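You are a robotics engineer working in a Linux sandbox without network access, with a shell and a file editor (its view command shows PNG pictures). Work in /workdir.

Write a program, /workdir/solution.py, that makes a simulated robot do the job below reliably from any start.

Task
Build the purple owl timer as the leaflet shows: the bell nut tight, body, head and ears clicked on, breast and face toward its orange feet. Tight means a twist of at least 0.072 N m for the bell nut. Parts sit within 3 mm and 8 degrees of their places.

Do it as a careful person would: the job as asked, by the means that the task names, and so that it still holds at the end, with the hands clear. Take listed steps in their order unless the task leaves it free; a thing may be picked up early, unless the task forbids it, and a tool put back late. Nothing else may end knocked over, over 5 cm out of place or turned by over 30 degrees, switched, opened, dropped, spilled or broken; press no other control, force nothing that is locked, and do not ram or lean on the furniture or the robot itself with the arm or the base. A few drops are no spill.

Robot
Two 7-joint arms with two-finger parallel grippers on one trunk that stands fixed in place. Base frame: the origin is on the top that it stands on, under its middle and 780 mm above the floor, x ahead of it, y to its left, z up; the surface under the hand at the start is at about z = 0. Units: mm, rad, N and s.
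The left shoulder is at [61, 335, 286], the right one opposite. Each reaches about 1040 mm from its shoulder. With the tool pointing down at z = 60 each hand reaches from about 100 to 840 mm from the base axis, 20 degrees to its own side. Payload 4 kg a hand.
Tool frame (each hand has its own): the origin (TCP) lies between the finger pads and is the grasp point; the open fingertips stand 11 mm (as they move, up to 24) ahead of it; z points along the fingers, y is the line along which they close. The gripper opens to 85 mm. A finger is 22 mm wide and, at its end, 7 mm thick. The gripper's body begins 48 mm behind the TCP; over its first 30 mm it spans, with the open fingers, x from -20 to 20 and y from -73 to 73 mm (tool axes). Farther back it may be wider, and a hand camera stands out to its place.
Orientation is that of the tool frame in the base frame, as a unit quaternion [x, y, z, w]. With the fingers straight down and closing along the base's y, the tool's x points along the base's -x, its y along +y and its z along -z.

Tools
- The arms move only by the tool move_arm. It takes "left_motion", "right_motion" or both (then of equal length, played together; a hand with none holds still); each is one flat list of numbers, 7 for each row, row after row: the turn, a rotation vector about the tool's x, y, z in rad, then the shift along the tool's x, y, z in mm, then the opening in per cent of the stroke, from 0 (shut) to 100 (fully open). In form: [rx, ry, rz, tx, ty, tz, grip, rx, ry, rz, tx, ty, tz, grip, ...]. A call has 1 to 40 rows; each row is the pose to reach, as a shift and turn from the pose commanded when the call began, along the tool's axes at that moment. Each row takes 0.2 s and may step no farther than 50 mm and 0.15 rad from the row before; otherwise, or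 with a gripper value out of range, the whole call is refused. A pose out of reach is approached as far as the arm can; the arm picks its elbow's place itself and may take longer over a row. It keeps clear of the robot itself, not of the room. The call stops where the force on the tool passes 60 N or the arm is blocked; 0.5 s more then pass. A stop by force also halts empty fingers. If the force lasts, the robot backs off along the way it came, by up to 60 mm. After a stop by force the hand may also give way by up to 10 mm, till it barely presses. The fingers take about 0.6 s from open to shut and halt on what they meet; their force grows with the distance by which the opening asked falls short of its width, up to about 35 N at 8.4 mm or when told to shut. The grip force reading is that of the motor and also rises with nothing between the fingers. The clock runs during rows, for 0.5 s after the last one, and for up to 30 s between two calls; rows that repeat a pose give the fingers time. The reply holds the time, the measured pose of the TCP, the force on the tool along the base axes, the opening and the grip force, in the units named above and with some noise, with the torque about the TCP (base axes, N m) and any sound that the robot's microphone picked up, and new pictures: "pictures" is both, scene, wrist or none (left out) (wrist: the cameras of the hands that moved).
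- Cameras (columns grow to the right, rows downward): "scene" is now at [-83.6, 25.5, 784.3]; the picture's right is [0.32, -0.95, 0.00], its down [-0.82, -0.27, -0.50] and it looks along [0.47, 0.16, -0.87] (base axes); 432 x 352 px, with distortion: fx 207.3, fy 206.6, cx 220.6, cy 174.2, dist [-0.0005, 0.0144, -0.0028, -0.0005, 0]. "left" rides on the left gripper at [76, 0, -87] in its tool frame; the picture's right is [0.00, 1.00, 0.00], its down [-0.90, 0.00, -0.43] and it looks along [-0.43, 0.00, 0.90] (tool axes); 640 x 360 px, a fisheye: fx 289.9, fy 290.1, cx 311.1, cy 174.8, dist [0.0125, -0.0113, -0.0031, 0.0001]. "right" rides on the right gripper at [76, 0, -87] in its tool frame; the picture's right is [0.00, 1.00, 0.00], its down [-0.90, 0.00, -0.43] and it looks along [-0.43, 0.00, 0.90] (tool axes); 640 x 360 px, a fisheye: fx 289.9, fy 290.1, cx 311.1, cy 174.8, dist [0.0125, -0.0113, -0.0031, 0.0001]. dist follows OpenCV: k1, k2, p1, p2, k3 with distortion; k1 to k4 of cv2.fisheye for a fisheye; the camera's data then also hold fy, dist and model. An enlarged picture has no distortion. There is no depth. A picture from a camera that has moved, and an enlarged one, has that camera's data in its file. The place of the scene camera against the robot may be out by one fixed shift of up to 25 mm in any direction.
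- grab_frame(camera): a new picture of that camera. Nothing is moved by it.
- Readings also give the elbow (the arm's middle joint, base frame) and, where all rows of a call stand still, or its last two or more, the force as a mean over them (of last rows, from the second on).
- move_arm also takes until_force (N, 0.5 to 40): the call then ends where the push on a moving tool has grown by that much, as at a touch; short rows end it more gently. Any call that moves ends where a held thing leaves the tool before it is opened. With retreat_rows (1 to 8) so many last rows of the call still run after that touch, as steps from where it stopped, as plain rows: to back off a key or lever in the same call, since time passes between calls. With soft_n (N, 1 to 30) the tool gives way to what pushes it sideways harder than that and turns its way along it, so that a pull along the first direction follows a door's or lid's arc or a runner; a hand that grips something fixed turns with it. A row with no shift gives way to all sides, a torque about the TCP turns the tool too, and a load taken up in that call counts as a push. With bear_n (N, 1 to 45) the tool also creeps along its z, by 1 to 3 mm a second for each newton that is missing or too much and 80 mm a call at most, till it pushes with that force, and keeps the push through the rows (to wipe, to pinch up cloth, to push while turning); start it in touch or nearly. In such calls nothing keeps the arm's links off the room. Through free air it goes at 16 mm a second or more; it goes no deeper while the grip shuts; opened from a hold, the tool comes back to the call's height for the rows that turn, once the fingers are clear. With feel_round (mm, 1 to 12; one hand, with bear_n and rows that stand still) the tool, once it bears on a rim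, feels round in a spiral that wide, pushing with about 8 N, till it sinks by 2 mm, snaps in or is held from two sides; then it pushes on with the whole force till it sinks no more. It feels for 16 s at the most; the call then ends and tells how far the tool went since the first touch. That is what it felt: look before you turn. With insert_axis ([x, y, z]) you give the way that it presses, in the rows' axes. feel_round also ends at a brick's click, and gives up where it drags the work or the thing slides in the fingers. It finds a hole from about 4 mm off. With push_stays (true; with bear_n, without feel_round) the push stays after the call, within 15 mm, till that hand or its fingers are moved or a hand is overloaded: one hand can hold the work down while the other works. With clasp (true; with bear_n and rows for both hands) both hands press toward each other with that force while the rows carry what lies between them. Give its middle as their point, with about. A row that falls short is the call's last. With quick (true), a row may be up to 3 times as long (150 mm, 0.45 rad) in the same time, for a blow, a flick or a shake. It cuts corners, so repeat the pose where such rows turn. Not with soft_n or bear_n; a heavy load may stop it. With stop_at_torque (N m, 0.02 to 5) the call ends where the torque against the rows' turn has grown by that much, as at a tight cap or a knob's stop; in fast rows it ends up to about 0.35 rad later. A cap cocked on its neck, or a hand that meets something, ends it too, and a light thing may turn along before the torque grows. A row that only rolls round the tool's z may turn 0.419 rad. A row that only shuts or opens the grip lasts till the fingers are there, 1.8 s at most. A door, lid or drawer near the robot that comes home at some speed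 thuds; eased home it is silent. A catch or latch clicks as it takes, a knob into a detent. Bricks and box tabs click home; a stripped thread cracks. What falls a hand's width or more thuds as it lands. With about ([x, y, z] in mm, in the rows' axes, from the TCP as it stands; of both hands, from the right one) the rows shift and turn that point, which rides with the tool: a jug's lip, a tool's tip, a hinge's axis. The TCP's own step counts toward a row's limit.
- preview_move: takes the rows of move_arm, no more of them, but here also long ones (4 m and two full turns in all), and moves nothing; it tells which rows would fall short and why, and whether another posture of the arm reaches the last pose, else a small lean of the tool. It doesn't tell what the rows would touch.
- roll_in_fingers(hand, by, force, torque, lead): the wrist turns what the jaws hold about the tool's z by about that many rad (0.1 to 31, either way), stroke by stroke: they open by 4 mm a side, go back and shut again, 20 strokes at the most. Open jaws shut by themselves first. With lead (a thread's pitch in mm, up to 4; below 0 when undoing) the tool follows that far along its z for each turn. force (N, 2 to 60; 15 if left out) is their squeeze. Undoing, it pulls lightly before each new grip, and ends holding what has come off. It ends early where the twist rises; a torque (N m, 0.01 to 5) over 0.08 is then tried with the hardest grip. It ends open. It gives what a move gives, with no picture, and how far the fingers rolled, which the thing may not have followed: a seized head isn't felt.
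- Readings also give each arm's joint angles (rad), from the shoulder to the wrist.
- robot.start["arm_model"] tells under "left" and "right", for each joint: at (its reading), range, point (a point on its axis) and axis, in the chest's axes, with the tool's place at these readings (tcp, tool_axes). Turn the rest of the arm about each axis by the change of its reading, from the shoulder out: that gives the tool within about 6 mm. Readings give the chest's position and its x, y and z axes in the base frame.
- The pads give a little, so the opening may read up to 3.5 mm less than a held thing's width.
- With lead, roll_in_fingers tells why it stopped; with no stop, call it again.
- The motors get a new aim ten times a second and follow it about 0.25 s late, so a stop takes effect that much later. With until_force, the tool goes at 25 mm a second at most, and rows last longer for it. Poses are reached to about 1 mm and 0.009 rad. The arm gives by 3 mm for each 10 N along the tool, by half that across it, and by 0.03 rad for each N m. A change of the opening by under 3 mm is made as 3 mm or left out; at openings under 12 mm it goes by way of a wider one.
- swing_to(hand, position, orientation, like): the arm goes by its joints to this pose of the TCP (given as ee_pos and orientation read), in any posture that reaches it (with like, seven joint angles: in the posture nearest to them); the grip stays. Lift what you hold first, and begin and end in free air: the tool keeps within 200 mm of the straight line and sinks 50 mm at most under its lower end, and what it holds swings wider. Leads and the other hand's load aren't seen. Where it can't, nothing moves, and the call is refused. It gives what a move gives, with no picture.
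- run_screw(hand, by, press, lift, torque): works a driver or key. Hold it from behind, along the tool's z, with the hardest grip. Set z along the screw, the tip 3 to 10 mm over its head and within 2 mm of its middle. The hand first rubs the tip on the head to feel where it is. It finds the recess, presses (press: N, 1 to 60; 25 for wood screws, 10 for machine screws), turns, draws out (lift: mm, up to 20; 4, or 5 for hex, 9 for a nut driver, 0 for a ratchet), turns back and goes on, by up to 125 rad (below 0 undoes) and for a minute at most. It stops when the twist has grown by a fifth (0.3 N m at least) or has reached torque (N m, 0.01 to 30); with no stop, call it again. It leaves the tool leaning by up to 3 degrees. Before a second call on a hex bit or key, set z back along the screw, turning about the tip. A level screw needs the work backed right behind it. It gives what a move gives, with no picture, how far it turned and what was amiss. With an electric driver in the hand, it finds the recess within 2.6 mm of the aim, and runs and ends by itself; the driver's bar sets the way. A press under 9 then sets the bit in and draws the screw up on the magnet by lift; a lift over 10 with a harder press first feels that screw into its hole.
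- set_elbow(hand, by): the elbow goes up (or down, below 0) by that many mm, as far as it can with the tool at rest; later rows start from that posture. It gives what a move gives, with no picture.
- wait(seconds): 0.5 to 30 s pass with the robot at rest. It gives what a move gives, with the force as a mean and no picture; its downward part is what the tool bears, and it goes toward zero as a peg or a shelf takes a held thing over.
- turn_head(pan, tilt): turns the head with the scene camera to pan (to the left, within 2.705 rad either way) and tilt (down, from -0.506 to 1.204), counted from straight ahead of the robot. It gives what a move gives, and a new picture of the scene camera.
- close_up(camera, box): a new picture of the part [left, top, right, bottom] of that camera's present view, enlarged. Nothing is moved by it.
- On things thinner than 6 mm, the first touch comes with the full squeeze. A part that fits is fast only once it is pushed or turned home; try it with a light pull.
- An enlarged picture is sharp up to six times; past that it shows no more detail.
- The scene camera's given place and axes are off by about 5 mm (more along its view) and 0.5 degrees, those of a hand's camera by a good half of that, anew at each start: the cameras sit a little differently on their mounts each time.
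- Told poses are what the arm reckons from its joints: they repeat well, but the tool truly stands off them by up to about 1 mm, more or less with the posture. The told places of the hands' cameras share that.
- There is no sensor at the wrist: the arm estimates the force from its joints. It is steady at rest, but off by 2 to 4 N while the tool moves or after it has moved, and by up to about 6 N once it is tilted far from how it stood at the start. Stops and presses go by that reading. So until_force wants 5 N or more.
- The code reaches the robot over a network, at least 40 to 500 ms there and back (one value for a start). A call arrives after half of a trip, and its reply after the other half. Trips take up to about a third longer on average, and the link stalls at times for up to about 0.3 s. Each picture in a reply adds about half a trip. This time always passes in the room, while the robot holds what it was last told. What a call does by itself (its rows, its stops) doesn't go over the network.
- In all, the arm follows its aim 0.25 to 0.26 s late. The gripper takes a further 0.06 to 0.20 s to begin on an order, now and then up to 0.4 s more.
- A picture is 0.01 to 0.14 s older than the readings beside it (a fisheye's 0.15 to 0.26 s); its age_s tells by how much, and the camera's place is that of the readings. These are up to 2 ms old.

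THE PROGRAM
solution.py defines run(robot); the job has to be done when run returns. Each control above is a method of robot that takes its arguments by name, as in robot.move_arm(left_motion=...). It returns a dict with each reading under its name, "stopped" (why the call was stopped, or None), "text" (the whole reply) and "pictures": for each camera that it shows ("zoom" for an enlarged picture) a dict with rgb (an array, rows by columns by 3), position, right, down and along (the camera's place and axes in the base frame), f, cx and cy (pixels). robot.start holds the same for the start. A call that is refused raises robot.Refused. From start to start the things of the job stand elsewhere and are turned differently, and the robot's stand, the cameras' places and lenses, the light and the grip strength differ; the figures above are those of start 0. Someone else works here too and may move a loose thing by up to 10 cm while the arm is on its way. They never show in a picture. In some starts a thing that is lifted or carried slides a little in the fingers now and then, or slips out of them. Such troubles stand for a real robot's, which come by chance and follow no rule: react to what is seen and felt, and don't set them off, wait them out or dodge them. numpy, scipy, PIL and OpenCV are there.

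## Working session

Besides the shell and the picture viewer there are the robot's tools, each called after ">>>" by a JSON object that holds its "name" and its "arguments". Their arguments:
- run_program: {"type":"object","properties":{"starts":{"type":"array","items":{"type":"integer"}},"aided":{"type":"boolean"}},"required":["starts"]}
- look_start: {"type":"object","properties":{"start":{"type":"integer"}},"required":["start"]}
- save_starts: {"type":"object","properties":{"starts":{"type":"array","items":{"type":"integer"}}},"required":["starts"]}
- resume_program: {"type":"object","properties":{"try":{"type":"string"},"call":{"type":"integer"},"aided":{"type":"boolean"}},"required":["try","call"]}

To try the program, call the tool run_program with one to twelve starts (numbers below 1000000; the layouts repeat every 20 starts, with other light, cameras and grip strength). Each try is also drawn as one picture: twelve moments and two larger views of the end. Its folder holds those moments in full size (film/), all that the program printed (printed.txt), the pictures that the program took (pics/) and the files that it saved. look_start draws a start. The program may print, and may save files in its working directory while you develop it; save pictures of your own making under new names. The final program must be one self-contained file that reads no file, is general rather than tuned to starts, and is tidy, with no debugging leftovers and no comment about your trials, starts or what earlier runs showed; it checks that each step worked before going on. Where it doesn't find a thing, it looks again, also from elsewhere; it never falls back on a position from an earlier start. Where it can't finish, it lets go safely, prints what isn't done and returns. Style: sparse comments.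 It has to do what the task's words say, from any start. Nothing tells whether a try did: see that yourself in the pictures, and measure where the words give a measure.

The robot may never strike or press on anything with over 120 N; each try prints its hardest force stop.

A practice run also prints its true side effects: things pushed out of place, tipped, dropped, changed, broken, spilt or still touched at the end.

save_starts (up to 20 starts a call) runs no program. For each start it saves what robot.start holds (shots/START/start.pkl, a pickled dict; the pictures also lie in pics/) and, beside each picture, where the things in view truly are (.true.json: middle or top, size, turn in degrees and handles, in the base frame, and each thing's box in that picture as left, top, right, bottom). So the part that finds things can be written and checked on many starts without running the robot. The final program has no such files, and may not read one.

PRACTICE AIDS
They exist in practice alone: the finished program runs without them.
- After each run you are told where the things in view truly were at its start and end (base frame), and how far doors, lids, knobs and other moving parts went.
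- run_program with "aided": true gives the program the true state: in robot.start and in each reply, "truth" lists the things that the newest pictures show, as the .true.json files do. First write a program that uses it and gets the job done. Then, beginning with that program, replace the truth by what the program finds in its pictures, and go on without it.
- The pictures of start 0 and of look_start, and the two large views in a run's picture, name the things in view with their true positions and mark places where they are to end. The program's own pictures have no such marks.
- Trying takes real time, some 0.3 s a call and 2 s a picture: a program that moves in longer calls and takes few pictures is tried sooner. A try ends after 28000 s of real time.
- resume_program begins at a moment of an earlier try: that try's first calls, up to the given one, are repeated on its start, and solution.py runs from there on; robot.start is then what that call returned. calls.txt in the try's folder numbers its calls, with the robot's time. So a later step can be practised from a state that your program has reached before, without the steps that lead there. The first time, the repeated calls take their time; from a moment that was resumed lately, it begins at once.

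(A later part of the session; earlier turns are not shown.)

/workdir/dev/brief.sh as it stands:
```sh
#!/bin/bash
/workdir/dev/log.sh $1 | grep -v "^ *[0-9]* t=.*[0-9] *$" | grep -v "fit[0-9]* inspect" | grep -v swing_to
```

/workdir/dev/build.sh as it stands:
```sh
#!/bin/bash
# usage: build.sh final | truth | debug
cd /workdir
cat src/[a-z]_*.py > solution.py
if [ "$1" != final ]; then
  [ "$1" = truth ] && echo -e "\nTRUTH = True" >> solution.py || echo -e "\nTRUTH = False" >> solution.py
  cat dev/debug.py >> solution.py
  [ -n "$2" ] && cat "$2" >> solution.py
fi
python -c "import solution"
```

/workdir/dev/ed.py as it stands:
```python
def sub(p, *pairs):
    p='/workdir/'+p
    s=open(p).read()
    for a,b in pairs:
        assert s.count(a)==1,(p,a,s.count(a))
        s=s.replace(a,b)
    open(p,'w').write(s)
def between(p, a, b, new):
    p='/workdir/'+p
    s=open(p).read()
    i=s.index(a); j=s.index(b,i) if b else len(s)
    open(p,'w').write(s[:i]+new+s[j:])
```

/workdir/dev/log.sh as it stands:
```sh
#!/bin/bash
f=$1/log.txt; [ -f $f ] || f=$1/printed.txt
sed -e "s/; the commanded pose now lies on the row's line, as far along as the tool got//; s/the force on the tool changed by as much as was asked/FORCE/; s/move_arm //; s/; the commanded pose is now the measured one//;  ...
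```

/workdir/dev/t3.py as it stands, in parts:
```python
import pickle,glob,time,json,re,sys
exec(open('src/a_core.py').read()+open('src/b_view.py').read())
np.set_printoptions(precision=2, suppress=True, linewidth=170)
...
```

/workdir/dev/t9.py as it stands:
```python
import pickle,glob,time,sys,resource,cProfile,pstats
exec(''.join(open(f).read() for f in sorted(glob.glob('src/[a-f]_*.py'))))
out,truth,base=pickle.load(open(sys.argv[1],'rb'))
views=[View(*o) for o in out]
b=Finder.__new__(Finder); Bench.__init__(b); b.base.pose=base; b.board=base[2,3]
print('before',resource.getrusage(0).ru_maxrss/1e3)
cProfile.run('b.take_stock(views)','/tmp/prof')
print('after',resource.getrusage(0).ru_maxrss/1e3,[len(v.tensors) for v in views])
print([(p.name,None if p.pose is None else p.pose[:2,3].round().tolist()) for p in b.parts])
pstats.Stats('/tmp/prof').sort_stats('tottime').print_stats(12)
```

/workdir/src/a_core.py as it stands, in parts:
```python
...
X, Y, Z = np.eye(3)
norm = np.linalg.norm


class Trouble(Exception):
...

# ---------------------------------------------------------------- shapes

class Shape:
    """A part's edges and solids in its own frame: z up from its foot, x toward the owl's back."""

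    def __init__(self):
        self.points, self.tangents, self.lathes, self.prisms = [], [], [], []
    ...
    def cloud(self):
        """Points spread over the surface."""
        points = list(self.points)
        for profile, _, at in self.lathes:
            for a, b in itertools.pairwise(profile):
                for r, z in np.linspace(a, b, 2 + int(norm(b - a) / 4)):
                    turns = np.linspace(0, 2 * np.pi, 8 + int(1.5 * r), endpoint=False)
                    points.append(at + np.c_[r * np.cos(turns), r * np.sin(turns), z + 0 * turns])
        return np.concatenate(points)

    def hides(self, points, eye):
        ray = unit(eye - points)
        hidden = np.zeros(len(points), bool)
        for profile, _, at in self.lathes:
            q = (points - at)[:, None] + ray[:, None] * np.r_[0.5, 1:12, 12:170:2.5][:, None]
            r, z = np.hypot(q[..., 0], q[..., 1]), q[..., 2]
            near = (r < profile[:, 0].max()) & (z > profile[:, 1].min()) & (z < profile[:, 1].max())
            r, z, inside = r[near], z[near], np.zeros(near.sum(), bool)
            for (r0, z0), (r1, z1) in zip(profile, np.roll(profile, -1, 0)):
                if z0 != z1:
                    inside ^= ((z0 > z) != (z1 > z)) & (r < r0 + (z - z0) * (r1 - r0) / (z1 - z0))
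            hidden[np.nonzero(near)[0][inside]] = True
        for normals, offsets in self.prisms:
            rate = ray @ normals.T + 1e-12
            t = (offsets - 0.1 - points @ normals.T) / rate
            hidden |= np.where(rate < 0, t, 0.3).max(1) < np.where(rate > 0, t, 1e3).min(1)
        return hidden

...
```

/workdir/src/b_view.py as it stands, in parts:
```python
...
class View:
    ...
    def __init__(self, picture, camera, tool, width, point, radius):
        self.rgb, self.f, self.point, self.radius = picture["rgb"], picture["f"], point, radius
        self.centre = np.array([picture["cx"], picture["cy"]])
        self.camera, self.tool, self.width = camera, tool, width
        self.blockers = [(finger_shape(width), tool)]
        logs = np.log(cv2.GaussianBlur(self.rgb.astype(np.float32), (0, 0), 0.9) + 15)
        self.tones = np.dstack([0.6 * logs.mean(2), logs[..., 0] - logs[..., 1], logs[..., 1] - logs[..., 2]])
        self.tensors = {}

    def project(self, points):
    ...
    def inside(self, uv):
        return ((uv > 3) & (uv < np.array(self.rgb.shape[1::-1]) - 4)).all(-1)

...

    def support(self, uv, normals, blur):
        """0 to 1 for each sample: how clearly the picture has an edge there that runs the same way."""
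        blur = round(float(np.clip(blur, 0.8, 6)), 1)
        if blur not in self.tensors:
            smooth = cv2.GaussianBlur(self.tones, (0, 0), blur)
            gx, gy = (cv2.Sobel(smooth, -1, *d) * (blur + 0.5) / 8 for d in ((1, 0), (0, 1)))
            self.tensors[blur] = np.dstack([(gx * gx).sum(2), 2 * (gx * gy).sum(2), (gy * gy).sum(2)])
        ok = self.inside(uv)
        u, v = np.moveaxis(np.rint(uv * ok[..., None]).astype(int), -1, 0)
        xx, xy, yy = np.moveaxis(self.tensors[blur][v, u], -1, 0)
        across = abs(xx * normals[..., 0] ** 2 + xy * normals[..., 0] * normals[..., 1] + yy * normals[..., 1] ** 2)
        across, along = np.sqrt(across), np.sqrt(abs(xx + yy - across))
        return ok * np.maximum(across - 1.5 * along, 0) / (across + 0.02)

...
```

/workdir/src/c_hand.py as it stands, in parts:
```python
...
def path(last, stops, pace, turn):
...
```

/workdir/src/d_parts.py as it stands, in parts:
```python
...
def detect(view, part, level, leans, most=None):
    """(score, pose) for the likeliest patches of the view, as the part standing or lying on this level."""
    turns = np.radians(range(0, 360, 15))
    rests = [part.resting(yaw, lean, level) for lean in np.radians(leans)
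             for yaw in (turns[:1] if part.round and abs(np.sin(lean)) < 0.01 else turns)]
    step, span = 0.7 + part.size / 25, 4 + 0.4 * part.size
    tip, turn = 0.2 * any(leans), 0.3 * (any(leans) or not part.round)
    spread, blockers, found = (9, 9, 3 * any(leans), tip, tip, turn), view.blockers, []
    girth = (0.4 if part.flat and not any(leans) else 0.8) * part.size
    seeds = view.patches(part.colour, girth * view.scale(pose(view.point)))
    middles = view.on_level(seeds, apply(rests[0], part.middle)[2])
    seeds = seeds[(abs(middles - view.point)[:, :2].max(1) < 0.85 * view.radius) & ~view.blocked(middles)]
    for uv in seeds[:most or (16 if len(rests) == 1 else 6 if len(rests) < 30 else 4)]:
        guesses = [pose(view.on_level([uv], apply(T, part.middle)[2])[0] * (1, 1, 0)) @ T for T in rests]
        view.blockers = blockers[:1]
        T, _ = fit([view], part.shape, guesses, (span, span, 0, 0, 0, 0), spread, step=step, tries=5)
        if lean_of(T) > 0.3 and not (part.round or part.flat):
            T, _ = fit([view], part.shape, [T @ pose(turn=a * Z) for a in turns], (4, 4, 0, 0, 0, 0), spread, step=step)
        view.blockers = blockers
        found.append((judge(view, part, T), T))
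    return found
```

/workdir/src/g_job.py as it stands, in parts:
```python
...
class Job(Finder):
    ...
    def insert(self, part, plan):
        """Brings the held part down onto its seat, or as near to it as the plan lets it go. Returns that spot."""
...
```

```bash
cd /workdir; cat > /tmp/e2.py <<'EOF'
import sys; sys.path.insert(0,'/workdir/dev')
from ed import *
between('src/a_core.py','        for profile, _, at in self.lathes:\n            q = (points - at)','        for normals, offsets in self.prisms:','''        for profile, _, at in self.lathes:
            (_, low), (wide, high) = profile.min(0), profile.max(0)
            way, size = at + (low + high) / 2 * Z - points, np.hypot(wide, (high - low) / 2)
            ahead = (way * ray).sum(1)
            index = np.nonzero(~hidden & ((way * way).sum(1) - ahead ** 2 < size ** 2))[0]
            if len(index) == 0:
                continue
            steps = RAY_STEPS[(RAY_STEPS < ahead[index].max() + size) & (RAY_STEPS > ahead[index].min() - size)]
            x, y, z = (points[index] - at).T[..., None] + ray[index].T[..., None] * steps
            r = np.sqrt(x * x + y * y)
            near = (r < wide) & (z > low) & (z < high)
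            r, z, inside = r[near], z[near], np.zeros(near.sum(), bool)
            for (r0, z0), (r1, z1) in itertools.pairwise([*profile.tolist(), profile[0]]):
                if z0 != z1:
                    inside ^= ((z0 > z) != (z1 > z)) & (r < r0 + (z - z0) * (r1 - r0) / (z1 - z0))
            hidden[index[np.nonzero(near)[0][inside]]] = True
''')
sub('src/a_core.py',('''# ---------------------------------------------------------------- shapes

''','''# ---------------------------------------------------------------- shapes

RAY_STEPS = np.r_[0.5, 1:12, 12:170:2.5]


'''),('norm = np.linalg.norm\n','norm = np.linalg.norm\ncv2.setNumThreads(1)\n'))
between('src/b_view.py','    def support(','        across = abs(','''    @functools.lru_cache(maxsize=6)
    def gradients(self, blur):
        smooth = cv2.GaussianBlur(self.tones, (0, 0), blur)
        gx, gy = (cv2.Sobel(smooth, -1, *d, scale=(blur + 0.5) / 8) for d in ((1, 0), (0, 1)))
        return [cv2.transform(product, np.ones((1, 3))).ravel() for product in (gx * gx, 2 * gx * gy, gy * gy)]

    def support(self, uv, normals, blur):
        """0 to 1 for each sample: how clearly the picture has an edge there that runs the same way."""
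        ok = self.inside(uv)
        pixels = (np.rint(uv) @ (1, self.rgb.shape[1]) * ok).astype(int)
        xx, xy, yy = (a[pixels] for a in self.gradients(1.25 ** np.clip(round(np.log(blur) / np.log(1.25)), -1, 8)))
''')
sub('src/b_view.py',('        self.tensors = {}\n',''),
('''        return ((uv > 3) & (uv < np.array(self.rgb.shape[1::-1]) - 4)).all(-1)''',
'''        (rows, columns, _), u, v = self.rgb.shape, uv[..., 0], uv[..., 1]
        return (u > 3) & (u < columns - 4) & (v > 3) & (v < rows - 4)'''))
sub('src/d_parts.py',('step=step, tries=5)','step=step, tries=min(len(rests) + 2, 5))'))
EOF
python /tmp/e2.py;OMP_NUM_THREADS=1 python dev/t9.py runs/018_start41/survey.pkl 2>&1 | cut -c1-600
```

```text
before 144.72
Traceback (most recent call last):
  File "/workdir/dev/t9.py", line 8, in <module>
    print('after',resource.getrusage(0).ru_maxrss/1e3,[len(v.tensors) for v in views])
                                                           ^^^^^^^^^
AttributeError: 'View' object has no attribute 'tensors'
```

```bash
cd /workdir; sed -i 's/,\[len(v.tensors) for v in views\]//' dev/t9.py; OMP_NUM_THREADS=1 python dev/t9.py runs/018_start41/survey.pkl 2>&1 | cut -c1-400
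```

```text
before 144.932
after 207.204
[('base', [345.0, 162.0]), ('white gear', [194.0, 378.0]), ('red gear', [194.0, 432.0]), ('gold gear', [195.0, 323.0]), ('spring barrel', [207.0, 113.0]), ('bridge', [207.0, 29.0]), ('bell', [275.0, 348.0]), ('bell nut', [274.0, 428.0]), ('body', [374.0, 399.0]), ('wing', [386.0, 9.0]), ('wing', [386.0, 69.0]), ('head', [380.0, 277.0]), ('ear', [307.0, 59.0]), ('ear', [307.0, 7.0])]
Sun Dec 27 01:20:31 2026    /tmp/prof

         11319055 function calls in 52.728 seconds

   Ordered by: internal time
   List reduced from 261 to 12 due to restriction <12>

   ncalls  tottime  percall  cumtime  percall filename:lineno(function)
    41095    7.874    0.000    7.874    0.000 <string>:309(project)
   433475    6.601    0.000    6.601    0.000 {method 'reduce' of 'numpy.ufunc' objects}
    21386    5.082    0.000    8.987    0.000 <string>:120(hides)
    15953    4.843    0.000   15.944    0.001 <string>:355(draw)
     5788    2.854    0.000    7.082    0.001 <string>:368(support)
    29440    1.863    0.000    7.942    0.000 <string>:157(outline)
    23152    1.278    0.000    1.278    0.000 <string>:372(<genexpr>)
     2033    1.153    0.001    7.342    0.004 <string>:398(refine)
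    10165    1.128    0.000    2.887    0.000 <string>:377(offsets)
    76349    1.098    0.000    4.533    0.000 <string>:59(unit)
```

```bash
cd /workdir; rm -rf runs/019_*; dev/build.sh debug
```

```text
(no output)
```

>>> {"name": "run_program", "arguments": {"starts": [120,121,123,124,125,127], "aided": true}}

```text
start 120: the program ran to its end; ended at 827 s after 323 calls; force stops 0; side effects: none; picture: runs/020_start120/film.png
truly, at the start (base frame, mm): gold gear middle [195.0, 222.0, 43.0], turned -90.0 degrees; white gear middle [195.0, 277.0, 43.0], turned -90.0 degrees; red gear middle [195.0, 332.0, 43.0], turned -90.0 degrees; spring barrel middle [205.0, 12.0, 43.0], turned -90.0 degrees; gear bridge middle [216.0, -73.0, 42.0], turned -90.0 degrees; timer bell middle [275.0, 247.0, 41.0], turned -90.0 degrees; owl wing middle [385.0, -93.0, 59.0], turned -90.0 degrees; owl wing middle [385.0, -33.0, 59.0], turned -90.0 degrees; bell nut middle [275.0, 327.0, 42.0], turned -90.0 degrees; owl body middle [375.0, 297.0, 66.0], turned -90.0 degrees; owl head middle [376.0, 176.0, 58.0], turned -90.0 degrees; ear tuft middle [305.0, -43.0, 46.0], turned -90.0 degrees; ear tuft middle [305.0, -95.0, 46.0], turned -90.0 degrees; salt spout flap middle [471.0, -220.0, 137.0], turned to -0.0 degrees (shut 0.0, open 55.0); timer base middle [339.0, 62.0, 66.0], turned -90.0 degrees; salt canister middle [486.0, -218.0, 68.0], turned -43.0 degrees
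truly, at the end (base frame, mm): gold gear middle [358.0, 46.0, 64.0], turned -79.0 degrees; white gear middle [367.0, 63.0, 64.0], turned 29.0 degrees; red gear middle [362.0, 79.0, 64.0], turned -94.0 degrees; spring barrel middle [343.0, 63.0, 64.0], turned -82.0 degrees; gear bridge middle [353.0, 63.0, 77.0], turned -89.0 degrees; timer bell middle [343.0, 63.0, 81.0], turned -89.0 degrees; owl wing middle [343.0, 107.0, 91.0], turned -90.0 degrees; owl wing middle [343.0, 18.0, 91.0], turned -89.0 degrees; bell nut middle [343.0, 63.0, 91.0], turned -110.0 degrees; owl body middle [343.0, 63.0, 82.0], turned 90.0 degrees; owl head middle [339.0, 63.0, 128.0], turned -90.0 degrees; ear tuft middle [343.0, 49.0, 156.0], turned -85.0 degrees; ear tuft middle [343.0, 76.0, 154.0], turned -90.0 degrees; salt spout flap middle [471.0, -220.0, 137.0], turned to -0.0 degrees (shut 0.0, open 55.0); pepper mill head middle [508.0, -490.0, 160.0], turned to 0.0 degrees (shut 0.0, open 360.0); tub lid middle [406.0, -294.0, 52.0], turned -104.0 degrees
truly, parts that move: salt spout flap turns from 0 (shut) to 55 (open) degrees: -0 at the start, -0 to -0 on the way, -0 at the end; pepper mill head turns from 0 (shut) to 360 (open) degrees: 0 at the start, 0 to 0 on the way, 0 at the end
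The owl timer is built.
cpu 135.536521924

start 121: the program ran to its end; ended at 717 s after 324 calls; force stops 0; side effects: none; picture: runs/020_start121/film.png
truly, at the start (base frame, mm): gold gear middle [195.0, 322.0, 43.0], turned -90.0 degrees; white gear middle [195.0, 377.0, 43.0], turned -90.0 degrees; red gear middle [195.0, 432.0, 43.0], turned -90.0 degrees; spring barrel middle [205.0, 112.0, 43.0], turned -90.0 degrees; gear bridge middle [216.0, 27.0, 42.0], turned -90.0 degrees; timer bell middle [275.0, 347.0, 41.0], turned -90.0 degrees; owl wing middle [385.0, 7.0, 59.0], turned -90.0 degrees; owl wing middle [385.0, 67.0, 59.0], turned -90.0 degrees; bell nut middle [275.0, 427.0, 42.0], turned -90.0 degrees; owl body middle [375.0, 397.0, 66.0], turned -90.0 degrees; owl head middle [376.0, 276.0, 58.0], turned -90.0 degrees; ear tuft middle [305.0, 57.0, 46.0], turned -90.0 degrees; ear tuft middle [305.0, 5.0, 46.0], turned -90.0 degrees; salt spout flap middle [471.0, -121.0, 137.0], turned to -0.0 degrees (shut 0.0, open 55.0); timer base middle [339.0, 162.0, 66.0], turned -90.0 degrees; salt canister middle [486.0, -118.0, 68.0], turned -43.0 degrees
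truly, at the end (base frame, mm): gold gear middle [358.0, 144.0, 64.0], turned -82.0 degrees; white gear middle [367.0, 162.0, 64.0], turned -43.0 degrees; red gear middle [362.0, 177.0, 64.0], turned -96.0 degrees; spring barrel middle [343.0, 161.0, 64.0], turned -87.0 degrees; gear bridge middle [354.0, 161.0, 77.0], turned -90.0 degrees; timer bell middle [343.0, 161.0, 81.0], turned -126.0 degrees; owl wing middle [344.0, 117.0, 91.0], turned -90.0 degrees; owl wing middle [343.0, 208.0, 91.0], turned -90.0 degrees; bell nut middle [344.0, 161.0, 91.0], turned -110.0 degrees; owl body middle [344.0, 161.0, 82.0], turned -90.0 degrees; owl head middle [340.0, 161.0, 128.0], turned -90.0 degrees; ear tuft middle [344.0, 175.0, 154.0], turned -90.0 degrees; ear tuft middle [344.0, 148.0, 154.0], turned -89.0 degrees; pepper mill head middle [508.0, -390.0, 160.0], turned to 0.0 degrees (shut 0.0, open 360.0); salt spout flap middle [471.0, -121.0, 137.0], turned to -0.0 degrees (shut 0.0, open 55.0); tub lid middle [406.0, -194.0, 52.0], turned -104.0 degrees
truly, parts that move: salt spout flap turns from 0 (shut) to 55 (open) degrees: -0 at the start, -0 to -0 on the way, -0 at the end; pepper mill head turns from 0 (shut) to 360 (open) degrees: 0 at the start, 0 to 0 on the way, 0 at the end
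The owl timer is built.
cpu 144.177595521

start 123: the program ran to its end; ended at 630 s after 232 calls; force stops 0; side effects: none; picture: runs/020_start123/film.png
truly, at the start (base frame, mm): gold gear middle [245.0, 222.0, 43.0], turned -90.0 degrees; white gear middle [245.0, 277.0, 43.0], turned -90.0 degrees; red gear middle [245.0, 332.0, 43.0], turned -90.0 degrees; spring barrel middle [255.0, 12.0, 43.0], turned -90.0 degrees; gear bridge middle [265.0, -74.0, 42.0], turned -90.0 degrees; timer bell middle [325.0, 247.0, 41.0], turned -90.0 degrees; owl wing middle [435.0, -93.0, 59.0], turned -90.0 degrees; owl wing middle [435.0, -33.0, 59.0], turned -90.0 degrees; bell nut middle [325.0, 327.0, 42.0], turned -90.0 degrees; owl body middle [425.0, 297.0, 66.0], turned -90.0 degrees; owl head middle [426.0, 176.0, 58.0], turned -90.0 degrees; ear tuft middle [355.0, -43.0, 46.0], turned -90.0 degrees; ear tuft middle [355.0, -95.0, 46.0], turned -90.0 degrees; salt spout flap middle [521.0, -221.0, 137.0], turned to -0.0 degrees (shut 0.0, open 55.0); salt canister middle [536.0, -218.0, 68.0], turned -43.0 degrees; timer base middle [389.0, 62.0, 66.0], turned -90.0 degrees
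truly, at the end (base frame, mm): gold gear middle [245.0, 222.0, 43.0], turned -90.0 degrees; white gear middle [323.0, 144.0, 43.0], turned -37.0 degrees; red gear middle [245.0, 332.0, 43.0], turned -90.0 degrees; spring barrel middle [255.0, 12.0, 43.0], turned -90.0 degrees; gear bridge middle [265.0, -74.0, 42.0], turned -90.0 degrees; timer bell middle [325.0, 247.0, 41.0], turned -90.0 degrees; owl wing middle [435.0, -93.0, 59.0], turned -90.0 degrees; owl wing middle [435.0, -33.0, 59.0], turned -90.0 degrees; bell nut middle [325.0, 327.0, 42.0], turned -90.0 degrees; owl body middle [425.0, 297.0, 66.0], turned -90.0 degrees; owl head middle [426.0, 176.0, 58.0], turned -90.0 degrees; ear tuft middle [355.0, -43.0, 46.0], turned -90.0 degrees; ear tuft middle [355.0, -95.0, 46.0], turned -90.0 degrees; salt spout flap middle [521.0, -221.0, 137.0], turned to -0.0 degrees (shut 0.0, open 55.0); tub lid middle [456.0, -294.0, 52.0], turned -104.0 degrees; measuring jug middle [346.0, -234.0, 53.0], turned -65.0 degrees
truly, parts that move: salt spout flap turns from 0 (shut) to 55 (open) degrees: -0 at the start, -0 to -0 on the way, -0 at the end
Fitting the white gear: it slipped out of the fingers.
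Fitting the white gear: no hand can take the white gear.
Fitting the white gear: no hand can take the white gear.
Fitting the white gear: no hand can take the white gear.
Fitting the white gear: the white gear is not where it was.
Fitting the white gear: the white gear is not where it was.
Fitting the white gear: the white gear is not where it was.
Fitting the white gear: no hand can take the white gear.
Not fitted: white gear, red gear, gold gear, spring barrel, bridge, bell, bell nut, body, wing, wing, head, ear, ear
cpu 238.347155655

start 124: the program ran to its end; ended at 818 s after 371 calls; force stops 0; side effects: none; picture: runs/020_start124/film.png
truly, at the start (base frame, mm): gold gear middle [245.0, 222.0, 43.0], turned -90.0 degrees; white gear middle [245.0, 277.0, 43.0], turned -90.0 degrees; red gear middle [245.0, 332.0, 43.0], turned -90.0 degrees; spring barrel middle [255.0, 12.0, 43.0], turned -90.0 degrees; gear bridge middle [266.0, -73.0, 42.0], turned -90.0 degrees; timer bell middle [325.0, 247.0, 41.0], turned -90.0 degrees; owl wing middle [435.0, -93.0, 59.0], turned -90.0 degrees; owl wing middle [435.0, -33.0, 59.0], turned -90.0 degrees; bell nut middle [325.0, 327.0, 42.0], turned -90.0 degrees; owl body middle [425.0, 297.0, 66.0], turned -90.0 degrees; owl head middle [426.0, 176.0, 58.0], turned -90.0 degrees; ear tuft middle [355.0, -43.0, 46.0], turned -90.0 degrees; ear tuft middle [355.0, -95.0, 46.0], turned -90.0 degrees; salt spout flap middle [521.0, -220.0, 137.0], turned to -0.0 degrees (shut 0.0, open 55.0); salt canister middle [536.0, -218.0, 68.0], turned -43.0 degrees; measuring jug middle [346.0, -234.0, 53.0], turned -65.0 degrees
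truly, at the end (base frame, mm): gold gear middle [409.0, 45.0, 64.0], turned -83.0 degrees; white gear middle [417.0, 62.0, 64.0], turned 37.0 degrees; red gear middle [412.0, 78.0, 64.0], turned -97.0 degrees; spring barrel middle [393.0, 62.0, 64.0], turned -86.0 degrees; gear bridge middle [404.0, 61.0, 77.0], turned -91.0 degrees; timer bell middle [393.0, 62.0, 81.0], turned -91.0 degrees; owl wing middle [393.0, 18.0, 91.0], turned -90.0 degrees; owl wing middle [393.0, 107.0, 91.0], turned -90.0 degrees; bell nut middle [393.0, 62.0, 91.0], turned -128.0 degrees; owl body middle [393.0, 62.0, 82.0], turned -90.0 degrees; owl head middle [389.0, 62.0, 128.0], turned -90.0 degrees; ear tuft middle [393.0, 76.0, 154.0], turned -90.0 degrees; ear tuft middle [393.0, 49.0, 154.0], turned -90.0 degrees; salt spout flap middle [521.0, -220.0, 137.0], turned to -0.0 degrees (shut 0.0, open 55.0); tub lid middle [456.0, -294.0, 52.0], turned -104.0 degrees; measuring jug middle [346.0, -234.0, 53.0], turned -65.0 degrees
truly, parts that move: salt spout flap turns from 0 (shut) to 55 (open) degrees: -0 at the start, -0 to -0 on the way, -0 at the end
Fitting the bell nut: the bell nut is not where it was.
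Fitting the body: it slipped out of the fingers.
The owl timer is built.
cpu 138.070419562

start 125: the program ran to its end; ended at 720 s after 318 calls; force stops 0; side effects: none; picture: runs/020_start125/film.png
truly, at the start (base frame, mm): gold gear middle [245.0, 222.0, 43.0], turned -90.0 degrees; white gear middle [245.0, 277.0, 43.0], turned -90.0 degrees; red gear middle [245.0, 332.0, 43.0], turned -90.0 degrees; spring barrel middle [255.0, 12.0, 43.0], turned -90.0 degrees; gear bridge middle [265.0, -74.0, 42.0], turned -90.0 degrees; timer bell middle [325.0, 247.0, 41.0], turned -90.0 degrees; owl wing middle [435.0, -93.0, 59.0], turned -90.0 degrees; owl wing middle [435.0, -33.0, 59.0], turned -90.0 degrees; bell nut middle [325.0, 327.0, 42.0], turned -90.0 degrees; owl body middle [425.0, 297.0, 66.0], turned -90.0 degrees; owl head middle [426.0, 176.0, 58.0], turned -90.0 degrees; ear tuft middle [355.0, -43.0, 46.0], turned -90.0 degrees; ear tuft middle [355.0, -95.0, 46.0], turned -90.0 degrees; salt spout flap middle [521.0, -221.0, 137.0], turned to -0.0 degrees (shut 0.0, open 55.0); salt canister middle [536.0, -218.0, 68.0], turned -43.0 degrees; measuring jug middle [346.0, -234.0, 53.0], turned -65.0 degrees
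truly, at the end (base frame, mm): gold gear middle [409.0, 46.0, 64.0], turned -82.0 degrees; white gear middle [417.0, 63.0, 64.0], turned 25.0 degrees; red gear middle [412.0, 78.0, 64.0], turned -97.0 degrees; spring barrel middle [394.0, 63.0, 64.0], turned -87.0 degrees; gear bridge middle [404.0, 63.0, 77.0], turned -89.0 degrees; timer bell middle [394.0, 63.0, 81.0], turned -89.0 degrees; owl wing middle [393.0, 18.0, 91.0], turned -90.0 degrees; owl wing middle [393.0, 107.0, 91.0], turned -89.0 degrees; bell nut middle [393.0, 63.0, 91.0], turned -114.0 degrees; owl body middle [393.0, 63.0, 82.0], turned -90.0 degrees; owl head middle [389.0, 63.0, 128.0], turned -89.0 degrees; ear tuft middle [393.0, 76.0, 154.0], turned -90.0 degrees; ear tuft middle [393.0, 49.0, 154.0], turned -89.0 degrees; salt spout flap middle [521.0, -221.0, 137.0], turned to -0.0 degrees (shut 0.0, open 55.0); tub lid middle [456.0, -294.0, 52.0], turned -104.0 degrees; measuring jug middle [346.0, -234.0, 53.0], turned -65.0 degrees
truly, parts that move: salt spout flap turns from 0 (shut) to 55 (open) degrees: -0 at the start, -0 to -0 on the way, -0 at the end
The owl timer is built.
cpu 130.778903004

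start 127: the program ran to its end; ended at 815 s after 340 calls; force stops 0; side effects: none; picture: runs/020_start127/film.png
truly, at the start (base frame, mm): gold gear middle [195.0, 222.0, 43.0], turned -90.0 degrees; white gear middle [195.0, 277.0, 43.0], turned -90.0 degrees; red gear middle [195.0, 332.0, 43.0], turned -90.0 degrees; spring barrel middle [205.0, 12.0, 43.0], turned -90.0 degrees; gear bridge middle [215.0, -73.0, 42.0], turned -90.0 degrees; timer bell middle [275.0, 247.0, 41.0], turned -90.0 degrees; owl wing middle [385.0, -93.0, 59.0], turned -90.0 degrees; owl wing middle [385.0, -33.0, 59.0], turned -90.0 degrees; bell nut middle [275.0, 327.0, 42.0], turned -90.0 degrees; owl body middle [375.0, 297.0, 66.0], turned -90.0 degrees; owl head middle [376.0, 176.0, 58.0], turned -90.0 degrees; ear tuft middle [305.0, -43.0, 46.0], turned -90.0 degrees; ear tuft middle [305.0, -95.0, 46.0], turned -90.0 degrees; salt spout flap middle [471.0, -221.0, 137.0], turned to -0.0 degrees (shut 0.0, open 55.0); salt canister middle [486.0, -218.0, 68.0], turned -43.0 degrees; tub lid middle [406.0, -294.0, 52.0], turned -104.0 degrees
truly, at the end (base frame, mm): gold gear middle [359.0, 45.0, 64.0], turned -84.0 degrees; white gear middle [367.0, 62.0, 64.0], turned 33.0 degrees; red gear middle [363.0, 78.0, 64.0], turned -94.0 degrees; spring barrel middle [344.0, 62.0, 64.0], turned -85.0 degrees; gear bridge middle [355.0, 62.0, 77.0], turned -89.0 degrees; timer bell middle [344.0, 62.0, 81.0], turned -90.0 degrees; owl wing middle [343.0, 107.0, 91.0], turned -89.0 degrees; owl wing middle [345.0, 18.0, 91.0], turned -89.0 degrees; bell nut middle [344.0, 62.0, 91.0], turned -108.0 degrees; owl body middle [344.0, 62.0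, 82.0], turned -89.0 degrees; owl head middle [340.0, 62.0, 128.0], turned -88.0 degrees; ear tuft middle [344.0, 49.0, 154.0], turned -89.0 degrees; ear tuft middle [343.0, 76.0, 154.0], turned -89.0 degrees; salt spout flap middle [471.0, -221.0, 137.0], turned to -0.0 degrees (shut 0.0, open 55.0); pepper mill head middle [508.0, -490.0, 160.0], turned to 0.0 degrees (shut 0.0, open 360.0); tub lid middle [406.0, -294.0, 52.0], turned -104.0 degrees
truly, parts that move: salt spout flap turns from 0 (shut) to 55 (open) degrees: -0 at the start, -0 to -0 on the way, -0 at the end; pepper mill head turns from 0 (shut) to 360 (open) degrees: 0 at the start, 0 to 0 on the way, 0 at the end
Fitting the head: the hand met something on its way down to the head.
The owl timer is built.
cpu 163.818666873
```

```bash
cd /workdir; grep -n "body" runs/020_start120/log.txt | cut -c1-200 | head -12; grep -n -A40 "plan ear" runs/020_start120/log.txt | tail -32 | cut -c1-260
```

```text
32:      body [375.2 296.3  37.2] yaw 179.9 lean 0.0
230:[190] inspect body True [375.4 296.   37.2] yaw -0.0 lean 0.0 TRUE c [375.0, 297.0, 66.0] foot 36.0 yaw 0 tilt 0 (5.6s)
231:[190] find body True [375.4 296.   37.2] yaw -0.0 lean 0.0 TRUE c [375.0, 297.0, 66.0] foot 36.0 yaw 0 tilt 0 (5.6s)
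232:[191] plan body 2.2 left [375.4  295.96 109.43  -2.1    0.  ] [342.88  62.9  125.43  -2.1    0.  ] 0 (54, np.float64(56.0), np.float64(0.0), 0, 4) (0.9s)
235:[193] measure body True [375.5 296.1  37.2] yaw 179.9 lean 0.0 TRUE c [375.0, 297.0, 66.0] foot 36.0 yaw 0 tilt 0 (1.2s)
237:[194] plan body 4.1 left [375.5  296.14 109.43  -2.1    0.  ] [342.88  62.9  125.43  -5.24   0.  ] 0 (54, np.float64(56.0), np.float64(0.0), 0, 4) (1.1s)
240:[196] measure body True [375.5 296.1  37.2] yaw 179.9 lean 0.0 TRUE c [375.0, 297.0, 66.0] foot 36.0 yaw 0 tilt 0 (1.2s)
245:[200] in_hand body gain 0 off [] thinks [375.6 296.   37.2] yaw 179.9 lean 0.0 TRUE c [375.0, 297.0, 66.0] foot 36.0 yaw 0 tilt 0 (1.3s)
250:[204] in_hand body gain 0 off [] thinks [365.8 103.1 117.5] yaw 0.2 lean 0.2 TRUE c [365.0, 104.0, 146.0] foot 116.0 yaw 180 tilt 0 (0.2s)
255:[208] insert body left [ 0.1 -0.3  1.3] (0.3s)
264:[215] sits body True TRUE c [343.0, 63.0, 82.0] foot 52.0 yaw 181 tilt 0 (0.5s)
276:[224] measure body True [342.8  61.3  53.2] yaw 0.4 lean 0.0 TRUE c [343.0, 63.0, 82.0] foot 52.0 yaw 181 tilt 0
375-    300 move_arm t=781.3 l [302.9, -44.2, 102.9] F [0.5, 0.2, -0.3] w 27.7  
376-      fit061 measure 0.62 [304.2 -44.2  37.2] yaw -0.0 lean 0.0 moved [ 0.  -0.1  0. ]
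377-[301] measure ear True [304.2 -44.2  37.2] yaw -0.0 lean 0.0 TRUE c [305.0, -43.0, 46.0] foot 36.0 yaw 0 tilt 0 (0.1s)
378-    302 move_arm t=783.0 l [303.2, -43.9, 89.5] F [-0.4, -1.5, -1.3] w 27.7  
379-    303 move_arm t=785.2 l [303.1, -43.7, 63.1] F [-0.6, 0.0, -0.7] w 27.7  
380-    304 move_arm t=787.1 l [303.2, -43.7, 63.2] F [-0.9, 0.0, -0.8] w 13.7  
381-[304] pick 
382-[305] in_hand ear gain 0 off [] thinks [303.9 -44.5  37.2] yaw 0.0 lean 0.0 TRUE c [304.0, -44.0, 46.0] foot 36.0 yaw 2 tilt 0 (0.2s)
383-    306 move_arm t=791.8 l [320.9, 72.2, 197.4] F [-0.6, -0.1, -1.0] w 13.7  
384-      fit062 measure 0.52 [342.8  61.6 107.2] yaw -0.2 lean 0.0 moved [-0.   0.3  0. ]
385-[307] measure head True [342.8  61.6 107.2] yaw -0.2 lean 0.0 TRUE c [339.0, 63.0, 128.0] foot 106.0 yaw 0 tilt 0
386-[308] in_hand ear gain 0 off [] thinks [321.6  71.4 171.4] yaw 0.0 lean 0.0 TRUE c [322.0, 72.0, 180.0] foot 170.0 yaw 2 tilt 0 (0.2s)
387-    309 move_arm t=795.0 l [341.5, 49.7, 184.6] F [0.1, -0.7, 0.4] w 13.7  
388-    310 move_arm t=796.2 l [341.6, 49.6, 184.9] F [0.1, -0.8, 0.5] w 13.7  
389-    311 move_arm t=798.7 l [342.3, 48.7, 172.3] F [-1.3, 2.1, 6.2] w 13.7  
390-[311] insert ear left [ 0.2 -0.2  1.1] (0.3s)
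391-    312 move_arm t=801.9 l [342.5, 49.0, 169.2] F [-1.4, -0.2, -0.3] w 13.3 {'stopped': "stopped in row 12 (left hand): the force on the tool changed by as much as was asked; the commanded pose now lies on the row's line, as far along as the tool got", 'he
392-    313 move_arm t=803.1 l [341.7, 48.6, 172.0] F [0.2, 1.5, -0.2] w 13.3 {'heard': 'pop'} 
393-    314 move_arm t=804.8 l [342.0, 49.4, 171.1] F [-0.3, 0.8, -1.0] w 19.8  
394-    315 move_arm t=806.2 l [341.3, 49.8, 194.5] F [-1.2, -0.3, -1.5] w 19.8  
395-    316 move_arm t=808.7 l [341.6, 49.7, 216.5] F [0.0, -1.2, -1.6] w 69.9  
396-      fit063 measure 0.52 [342.8  61.5 107.2] yaw -0.4 lean 0.0 moved [-0.1 -0.2  0. ]
397-[317] measure head True [342.8  61.5 107.2] yaw -0.4 lean 0.0 TRUE c [339.0, 63.0, 128.0] foot 106.0 yaw 0 tilt 0 (0.2s)
398-      fit064 sits 0.68 [342.7  47.7 147.7] yaw -0.4 lean 0.5 moved [-0.  -0.3  2.5]
399-[318] sits ear True TRUE c [343.0, 49.0, 156.0] foot 146.0 yaw 5 tilt 0 (0.4s)
400-    319 move_arm t=811.8 l [341.6, 49.7, 216.3] F [0.1, -1.2, -1.6] w 76.0  
401-    320 move_arm t=813.4 l [342.2, 49.0, 256.5] F [-0.6, -0.9, -1.1] w 76.0  
402-    321 move_arm t=814.4 l [341.9, 49.1, 279.8] F [-0.1, 0.1, -2.1] w 76.0  
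403-    322 move_arm t=818.8 l [256.1, 669.5, 331.3] F [-1.3, -0.8, -0.3] w 76.0  
404-    323 swing_to t=826.4 l [260.0, 670.2, 329.5] F [0.3, 0.0, -1.3] w 76.0  
405-The owl timer is built.
406-cpu 135.536521924
```

```bash
cd /workdir; dev/brief.sh runs/020_start123 | sed -n '20,110p' | cut -c1-200
```

```text
[47] calibrate right True [-1.52  0.48  3.52] [0.   0.3  0.11] (0.8s)
[48] plan white gear 9.8 right [243.51 276.75  66.35  -2.83   0.  ] [418.05  61.96  93.35  -0.73   0.  ] 5 (12, (8.5), (0.0), 0, 4) (2.8s)
      fit004 measure 0.60 [245.4 277.5  37.5] yaw -0.0 lean 0.0 moved [1.9 0.8 0. ]
[50] measure white gear True [245.4 277.5  37.5] yaw -0.0 lean 0.0 TRUE c [245.0, 277.0, 43.0] foot 36.0 yaw 0 tilt 0 (0.1s)
[53] pick 
[54] in_hand white gear gain 0 off [] thinks [245.4 277.6  37.5] yaw -0.0 lean 0.0 TRUE c [245.0, 277.0, 43.0] foot 36.0 yaw 0 tilt 1 (0.2s)
    55 t=141.9 r [426.8, 57.9, 130.8] F [-1.1, 0.2, 0.2] w 0.0 {'stopped': 'stopped in row 20 (right hand): the held thing left the tool'} 
Fitting the white gear: it slipped out of the fingers.
[66] inspect white gear True [400.8  82.6  70.7] yaw -179.9 lean 178.5 TRUE c [401.0, 82.0, 65.0] foot 58.0 yaw 215 tilt 180 (3.6s)
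[66] find white gear True [400.8  82.6  70.7] yaw -179.9 lean 178.5 TRUE c [401.0, 82.0, 65.0] foot 58.0 yaw 215 tilt 180 (3.6s)
[66] plan white gear NONE (2.9s)
[66] plan white gear NONE (2.3s)
[66] plan white gear NONE (2.4s)
[66] plan white gear NONE (2.4s)
[66] plan white gear NONE (2.3s)
[66] plan white gear NONE (2.3s)
Fitting the white gear: no hand can take the white gear.
[77] inspect white gear True [400.3  82.7  70.3] yaw 180.0 lean 177.6 TRUE c [401.0, 82.0, 65.0] foot 58.0 yaw 215 tilt 180 (4.3s)
[77] find white gear True [400.3  82.7  70.3] yaw 180.0 lean 177.6 TRUE c [401.0, 82.0, 65.0] foot 58.0 yaw 215 tilt 180 (4.3s)
[77] plan white gear NONE (2.7s)
[77] plan white gear NONE (2.5s)
[77] plan white gear NONE (2.5s)
[77] plan white gear NONE (2.5s)
[77] plan white gear NONE (2.5s)
[77] plan white gear NONE (2.3s)
Fitting the white gear: no hand can take the white gear.
[88] inspect white gear True [417.5  62.   72.7] yaw 179.9 lean 176.2 TRUE c [401.0, 82.0, 65.0] foot 58.0 yaw 215 tilt 180 (3.8s)
[88] find white gear True [417.5  62.   72.7] yaw 179.9 lean 176.2 TRUE c [401.0, 82.0, 65.0] foot 58.0 yaw 215 tilt 180 (3.8s)
[88] plan white gear NONE (2.1s)
[88] plan white gear NONE (2.1s)
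[88] plan white gear NONE (2.1s)
[88] plan white gear NONE (2.1s)
[88] plan white gear NONE (2.1s)
[88] plan white gear NONE (2.2s)
Fitting the white gear: no hand can take the white gear.
[99] inspect white gear True [410.   46.   72.8] yaw -179.8 lean 177.5 TRUE c [401.0, 82.0, 65.0] foot 58.0 yaw 215 tilt 180 (3.9s)
[99] find white gear True [410.   46.   72.8] yaw -179.8 lean 177.5 TRUE c [401.0, 82.0, 65.0] foot 58.0 yaw 215 tilt 180 (3.9s)
[99] plan white gear NONE (2.0s)
[99] plan white gear NONE (1.7s)
[99] plan white gear NONE (1.9s)
[103] plan white gear 16.1 left [410.12  29.78  85.5   -1.57   0.83] [323.37 163.62  62.71  -1.57  -0.7 ] 0 (16.0, 2, (-2.2689280275926285), 0, 2.5) (1.4s)
      fit053 measure 0.00 [410.   46.   72.8] yaw -179.8 lean 177.5 moved [0. 0. 0.]
[105] measure white gear False [410.   46.   72.8] yaw -179.8 lean 177.5 TRUE c [401.0, 82.0, 65.0] foot 58.0 yaw 215 tilt 180 (0.1s)
Fitting the white gear: the white gear is not where it was.
    107 t=314.8 l [410.6, 29.9, 140.6] F [-0.7, -0.2, -4.2] w 36.8  proached as far as the arm can: row 3 (row 3: the arm would meet the other arm; short by 9.0 mm and 0.0 rad) right_ee_pos: [400.5, -
    108 t=315.7 l [410.5, 30.0, 140.2] F [-0.8, 0.1, -4.0] w 36.8  proached as far as the arm can: row 1 (row 1: the arm would meet the other arm; short by 35.0 mm and 0.0 rad) right_ee_pos: [400.5, -
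[116] inspect white gear True [409.2  44.6  74.7] yaw -179.3 lean 175.8 TRUE c [401.0, 82.0, 65.0] foot 58.0 yaw 215 tilt 180 (4.0s)
[116] find white gear True [409.2  44.6  74.7] yaw -179.3 lean 175.8 TRUE c [401.0, 82.0, 65.0] foot 58.0 yaw 215 tilt 180 (4.0s)
[116] plan white gear NONE (2.3s)
[116] plan white gear NONE (2.3s)
[116] plan white gear NONE (2.2s)
[117] plan white gear 19.8 left [409.5   27.5   86.06  -1.56   0.91] [323.37 163.62  62.71  -1.57  -0.7 ] 0 (16.0, 2, (-2.2689280275926285), 0, 2.5) (1.4s)
      fit066 measure 0.00 [409.2  44.6  74.7] yaw -179.3 lean 175.8 moved [0. 0. 0.]
[119] measure white gear False [409.2  44.6  74.7] yaw -179.3 lean 175.8 TRUE c [401.0, 82.0, 65.0] foot 58.0 yaw 215 tilt 180 (0.1s)
Fitting the white gear: the white gear is not where it was.
    121 t=355.6 l [410.1, 27.7, 138.9] F [-0.3, -0.4, -4.4] w 36.3  proached as far as the arm can: row 3 (row 3: the arm would meet the other arm; short by 12.0 mm and 0.0 rad) right_ee_pos: [400.5, 
    122 t=356.5 l [410.0, 27.8, 138.5] F [-0.3, -0.3, -4.5] w 36.3  proached as far as the arm can: row 1 (row 1: the arm would meet the other arm; short by 35.0 mm and 0.0 rad) right_ee_pos: [400.5, 
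[130] inspect white gear True [409.4  45.2  74.2] yaw -179.4 lean 178.0 TRUE c [401.0, 82.0, 65.0] foot 58.0 yaw 215 tilt 180 (4.2s)
[130] find white gear True [409.4  45.2  74.2] yaw -179.4 lean 178.0 TRUE c [401.0, 82.0, 65.0] foot 58.0 yaw 215 tilt 180 (4.2s)
[130] plan white gear NONE (2.3s)
[130] plan white gear NONE (2.4s)
[130] plan white gear NONE (2.3s)
[131] plan white gear 14.2 left [409.58  28.89  86.73  -1.56   0.84] [323.37 163.62  62.71  -1.57  -0.7 ] 0 (16.0, 2, (-2.2689280275926285), 0, 2.5) (2.2s)
      fit079 measure 0.29 [411.1  43.1  74.2] yaw -179.5 lean 178.0 moved [ 1.7 -2.1  0. ]
[133] measure white gear False [409.4  45.2  74.2] yaw -179.4 lean 178.0 TRUE c [401.0, 82.0, 65.0] foot 58.0 yaw 215 tilt 180 (0.1s)
Fitting the white gear: the white gear is not where it was.
    135 t=399.4 l [409.6, 29.6, 138.9] F [-0.2, -1.4, -2.4] w 36.8  proached as far as the arm can: row 3 (row 3: the arm would meet the other arm; short by 11.0 mm and 0.0 rad) right_ee_pos: [400.4, 
    136 t=400.3 l [409.5, 29.6, 138.6] F [-0.5, -1.2, -2.4] w 36.8  proached as far as the arm can: row 1 (row 1: the arm would meet the other arm; short by 35.0 mm and 0.0 rad) right_ee_pos: [400.4, 
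[144] inspect white gear True [417.5  61.9  73.8] yaw 179.7 lean 177.3 TRUE c [401.0, 82.0, 65.0] foot 58.0 yaw 215 tilt 180 (3.9s)
[144] find white gear True [417.5  61.9  73.8] yaw 179.7 lean 177.3 TRUE c [401.0, 82.0, 65.0] foot 58.0 yaw 215 tilt 180 (3.9s)
[144] plan white gear NONE (1.9s)
[144] plan white gear NONE (1.8s)
[144] plan white gear NONE (1.9s)
[144] plan white gear NONE (1.9s)
[144] plan white gear NONE (1.5s)
[144] plan white gear NONE (1.1s)
Fitting the white gear: no hand can take the white gear.
[155] inspect white gear True [400.6  81.8  72. ] yaw -179.8 lean 178.2 TRUE c [401.0, 82.0, 65.0] foot 58.0 yaw 215 tilt 180 (4.0s)
[155] find white gear True [400.6  81.8  72. ] yaw -179.8 lean 178.2 TRUE c [401.0, 82.0, 65.0] foot 58.0 yaw 215 tilt 180 (4.0s)
[155] plan white gear NONE (1.4s)
[155] plan white gear NONE (1.4s)
[155] plan white gear NONE (1.4s)
[155] plan white gear NONE (1.4s)
[159] plan white gear 19.4 right [392.34  95.99  84.43  -4.19   0.85] [283.37 113.62  62.71  -1.57  -0.7 ] 0 (16.0, 2, (-2.2689280275926285), 0, 2.5) (1.5s)
      fit104 measure 0.62 [401.3  82.1  72. ] yaw -175.4 lean 178.2 moved [0.6 0.3 0. ]
[161] measure white gear True [401.3  82.1  72. ] yaw -175.4 lean 178.2 TRUE c [401.0, 82.0, 65.0] foot 58.0 yaw 215 tilt 180 (0.2s)
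[164] pick 
[165] in_hand white gear gain 0 off [] thinks [400.8  81.7  72. ] yaw -175.4 lean 178.2 TRUE c [401.0, 82.0, 65.0] foot 58.0 yaw 215 tilt 179 (0.2s)
[176] inspect white gear True [285.   97.   44.9] yaw 179.6 lean 106.5 TRUE c [285.0, 91.0, 43.0] foot 31.0 yaw 50 tilt 104 (3.7s)
[176] plan white gear NONE (1.5s)
[176] plan white gear NONE (1.6s)
```

```bash
cd /workdir; sed -n 233,235p runs/020_start120/log.txt | cut -c1-150; grep -n "inspect" runs/020_start123/log.txt | sed -n '3,45p' | cut -c1-110; cat dev/mont.py
```

```text
    192 move_arm t=583.5 l [375.4, 296.0, 139.7] F [-2.3, 0.4, -0.8] w 68.4  
      fit036 measure 0.71 [375.5 296.1  37.2] yaw -0.1 lean 0.0 moved [0.1 0.2 0. ]
[193] measure body True [375.5 296.1  37.2] yaw 179.9 lean 0.0 TRUE c [375.0, 297.0, 66.0] foot 36.0 yaw 0 tilt 0 (1.2s)
63:      fit005 inspect 0.24 [400.3  83.6  60.6] yaw -0.1 lean 4.5
64:      fit006 inspect 0.20 [456.7  56.9 139.3] yaw -0.0 lean 3.3
65:      fit007 inspect 0.15 [457.2  56.4 137.6] yaw 0.0 lean 1.0
66:      fit008 inspect 0.13 [406.4  75.8  76.2] yaw 24.3 lean 93.1
67:      fit009 inspect 0.21 [428.7  41.3  78.6] yaw -146.3 lean 85.3
68:      fit010 inspect 0.27 [422.1  33.5  76. ] yaw 28.5 lean 97.0
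69:      fit011 inspect 0.28 [408.6  82.   83. ] yaw 68.9 lean 114.3
70:      fit012 inspect 0.17 [444.3  60.6 130.3] yaw -148.7 lean 97.9
71:      fit013 inspect 0.15 [450.5  61.6 143.4] yaw -167.6 lean 123.7
72:      fit014 inspect 0.69 [400.8  82.6  70.7] yaw -179.9 lean 178.5
73:      fit015 inspect 0.19 [424.3  60.5  72.3] yaw 179.0 lean 168.1
74:      fit016 inspect 0.08 [450.6  45.1 128.3] yaw -179.1 lean 175.4
75:[66] inspect white gear True [400.8  82.6  70.7] yaw -179.9 lean 178.5 TRUE c [401.0, 82.0, 65.0] foot 58.0
91:      fit017 inspect 0.31 [400.3  84.8  58.1] yaw -0.0 lean 9.4
92:      fit018 inspect 0.13 [423.3 102.5 102.4] yaw -0.0 lean 0.1
93:      fit019 inspect 0.14 [409.5  64.8  72.2] yaw 0.1 lean 8.8
94:      fit020 inspect 0.00 [427.   88.3 113.5] yaw -12.7 lean 91.6
95:      fit021 inspect 0.39 [396.8  88.2  46.5] yaw 178.7 lean 87.7
96:      fit022 inspect 0.11 [403.2  55.8  60.1] yaw 15.7 lean 104.5
97:      fit023 inspect 0.23 [418.   87.9  63.3] yaw 149.8 lean 106.1
98:      fit024 inspect 0.32 [392.2  96.4  41.3] yaw 12.3 lean 93.3
99:      fit025 inspect 0.17 [402.9  61.   60.7] yaw 21.6 lean 105.3
100:      fit026 inspect 0.56 [400.3  82.7  70.3] yaw 180.0 lean 177.6
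101:      fit027 inspect 0.19 [388.5 107.4  37.8] yaw -179.7 lean 173.9
102:      fit028 inspect 0.18 [398.2  64.5  61.9] yaw -179.8 lean 177.2
103:[77] inspect white gear True [400.3  82.7  70.3] yaw 180.0 lean 177.6 TRUE c [401.0, 82.0, 65.0] foot 58.0
119:      fit029 inspect 0.13 [419.3  84.6  66.9] yaw -0.0 lean 4.1
120:      fit030 inspect 0.33 [409.6  45.8  46.9] yaw 0.0 lean 2.9
121:      fit031 inspect 0.14 [409.3  64.9  73.7] yaw 0.1 lean 6.4
122:      fit032 inspect 0.43 [397.6  87.7  45.7] yaw -6.0 lean 94.1
123:      fit033 inspect 0.11 [408.9  70.8  69.1] yaw -158.7 lean 90.7
124:      fit034 inspect 0.14 [404.2  56.   57.8] yaw 11.3 lean 99.9
125:      fit035 inspect 0.21 [407.9  96.7  57. ] yaw -26.7 lean 96.7
126:      fit036 inspect 0.25 [405.5  48.3  62.4] yaw -126.6 lean 115.1
127:      fit037 inspect 0.24 [409.3  65.9  82.4] yaw 13.9 lean 96.0
128:      fit038 inspect 0.19 [411.2  83.8  65.4] yaw 179.6 lean 175.5
129:      fit039 inspect 0.34 [417.5  62.   72.7] yaw 179.9 lean 176.2
130:      fit040 inspect 0.19 [397.3  64.6  63.2] yaw 179.6 lean 176.0
131:[88] inspect white gear True [417.5  62.   72.7] yaw 179.9 lean 176.2 TRUE c [401.0, 82.0, 65.0] foot 58.0
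147:      fit041 inspect 0.28 [412.2  48.6  50. ] yaw 0.4 lean 9.6
148:      fit042 inspect 0.00 [436.2  41.5 102.5] yaw -0.0 lean 0.0
149:      fit043 inspect 0.13 [415.2  82.5  62.6] yaw 0.0 lean 1.8
150:      fit044 inspect 0.13 [415.4  41.   62.5] yaw -156.1 lean 79.8
import sys
from PIL import Image, ImageDraw
out, cols, size = sys.argv[1], int(sys.argv[2]), int(sys.argv[3])
fs = sys.argv[4:]
ims=[Image.open(f).convert('RGB') for f in fs]
h=max(int(i.height*size/i.width) for i in ims)
W = Image.new('RGB', (size*cols, h*((len(fs)+cols-1)//cols)))
for k, (f,im) in enumerate(zip(fs,ims)):
    im = im.resize((size, int(im.height*size/im.width)), Image.LANCZOS)
    ImageDraw.Draw(im).text((3, 3), '/'.join(f.split('/')[-3:]).replace('runs/','').replace('pics/','')[:-4], fill='yellow')
    W.paste(im, (size*(k % cols), h*(k//cols)))
W.save(out)
```

```bash
cd /workdir; r=runs/020_start123; python dev/mont.py /tmp/m.png 4 400 runs/020_start120/fit036.jpg $r/fit014.jpg $r/fit026.jpg $r/fit030.jpg $r/fit032.jpg $r/fit039.jpg $r/fit053.jpg $r/fit104.jpg
```

```text
(no output)
```

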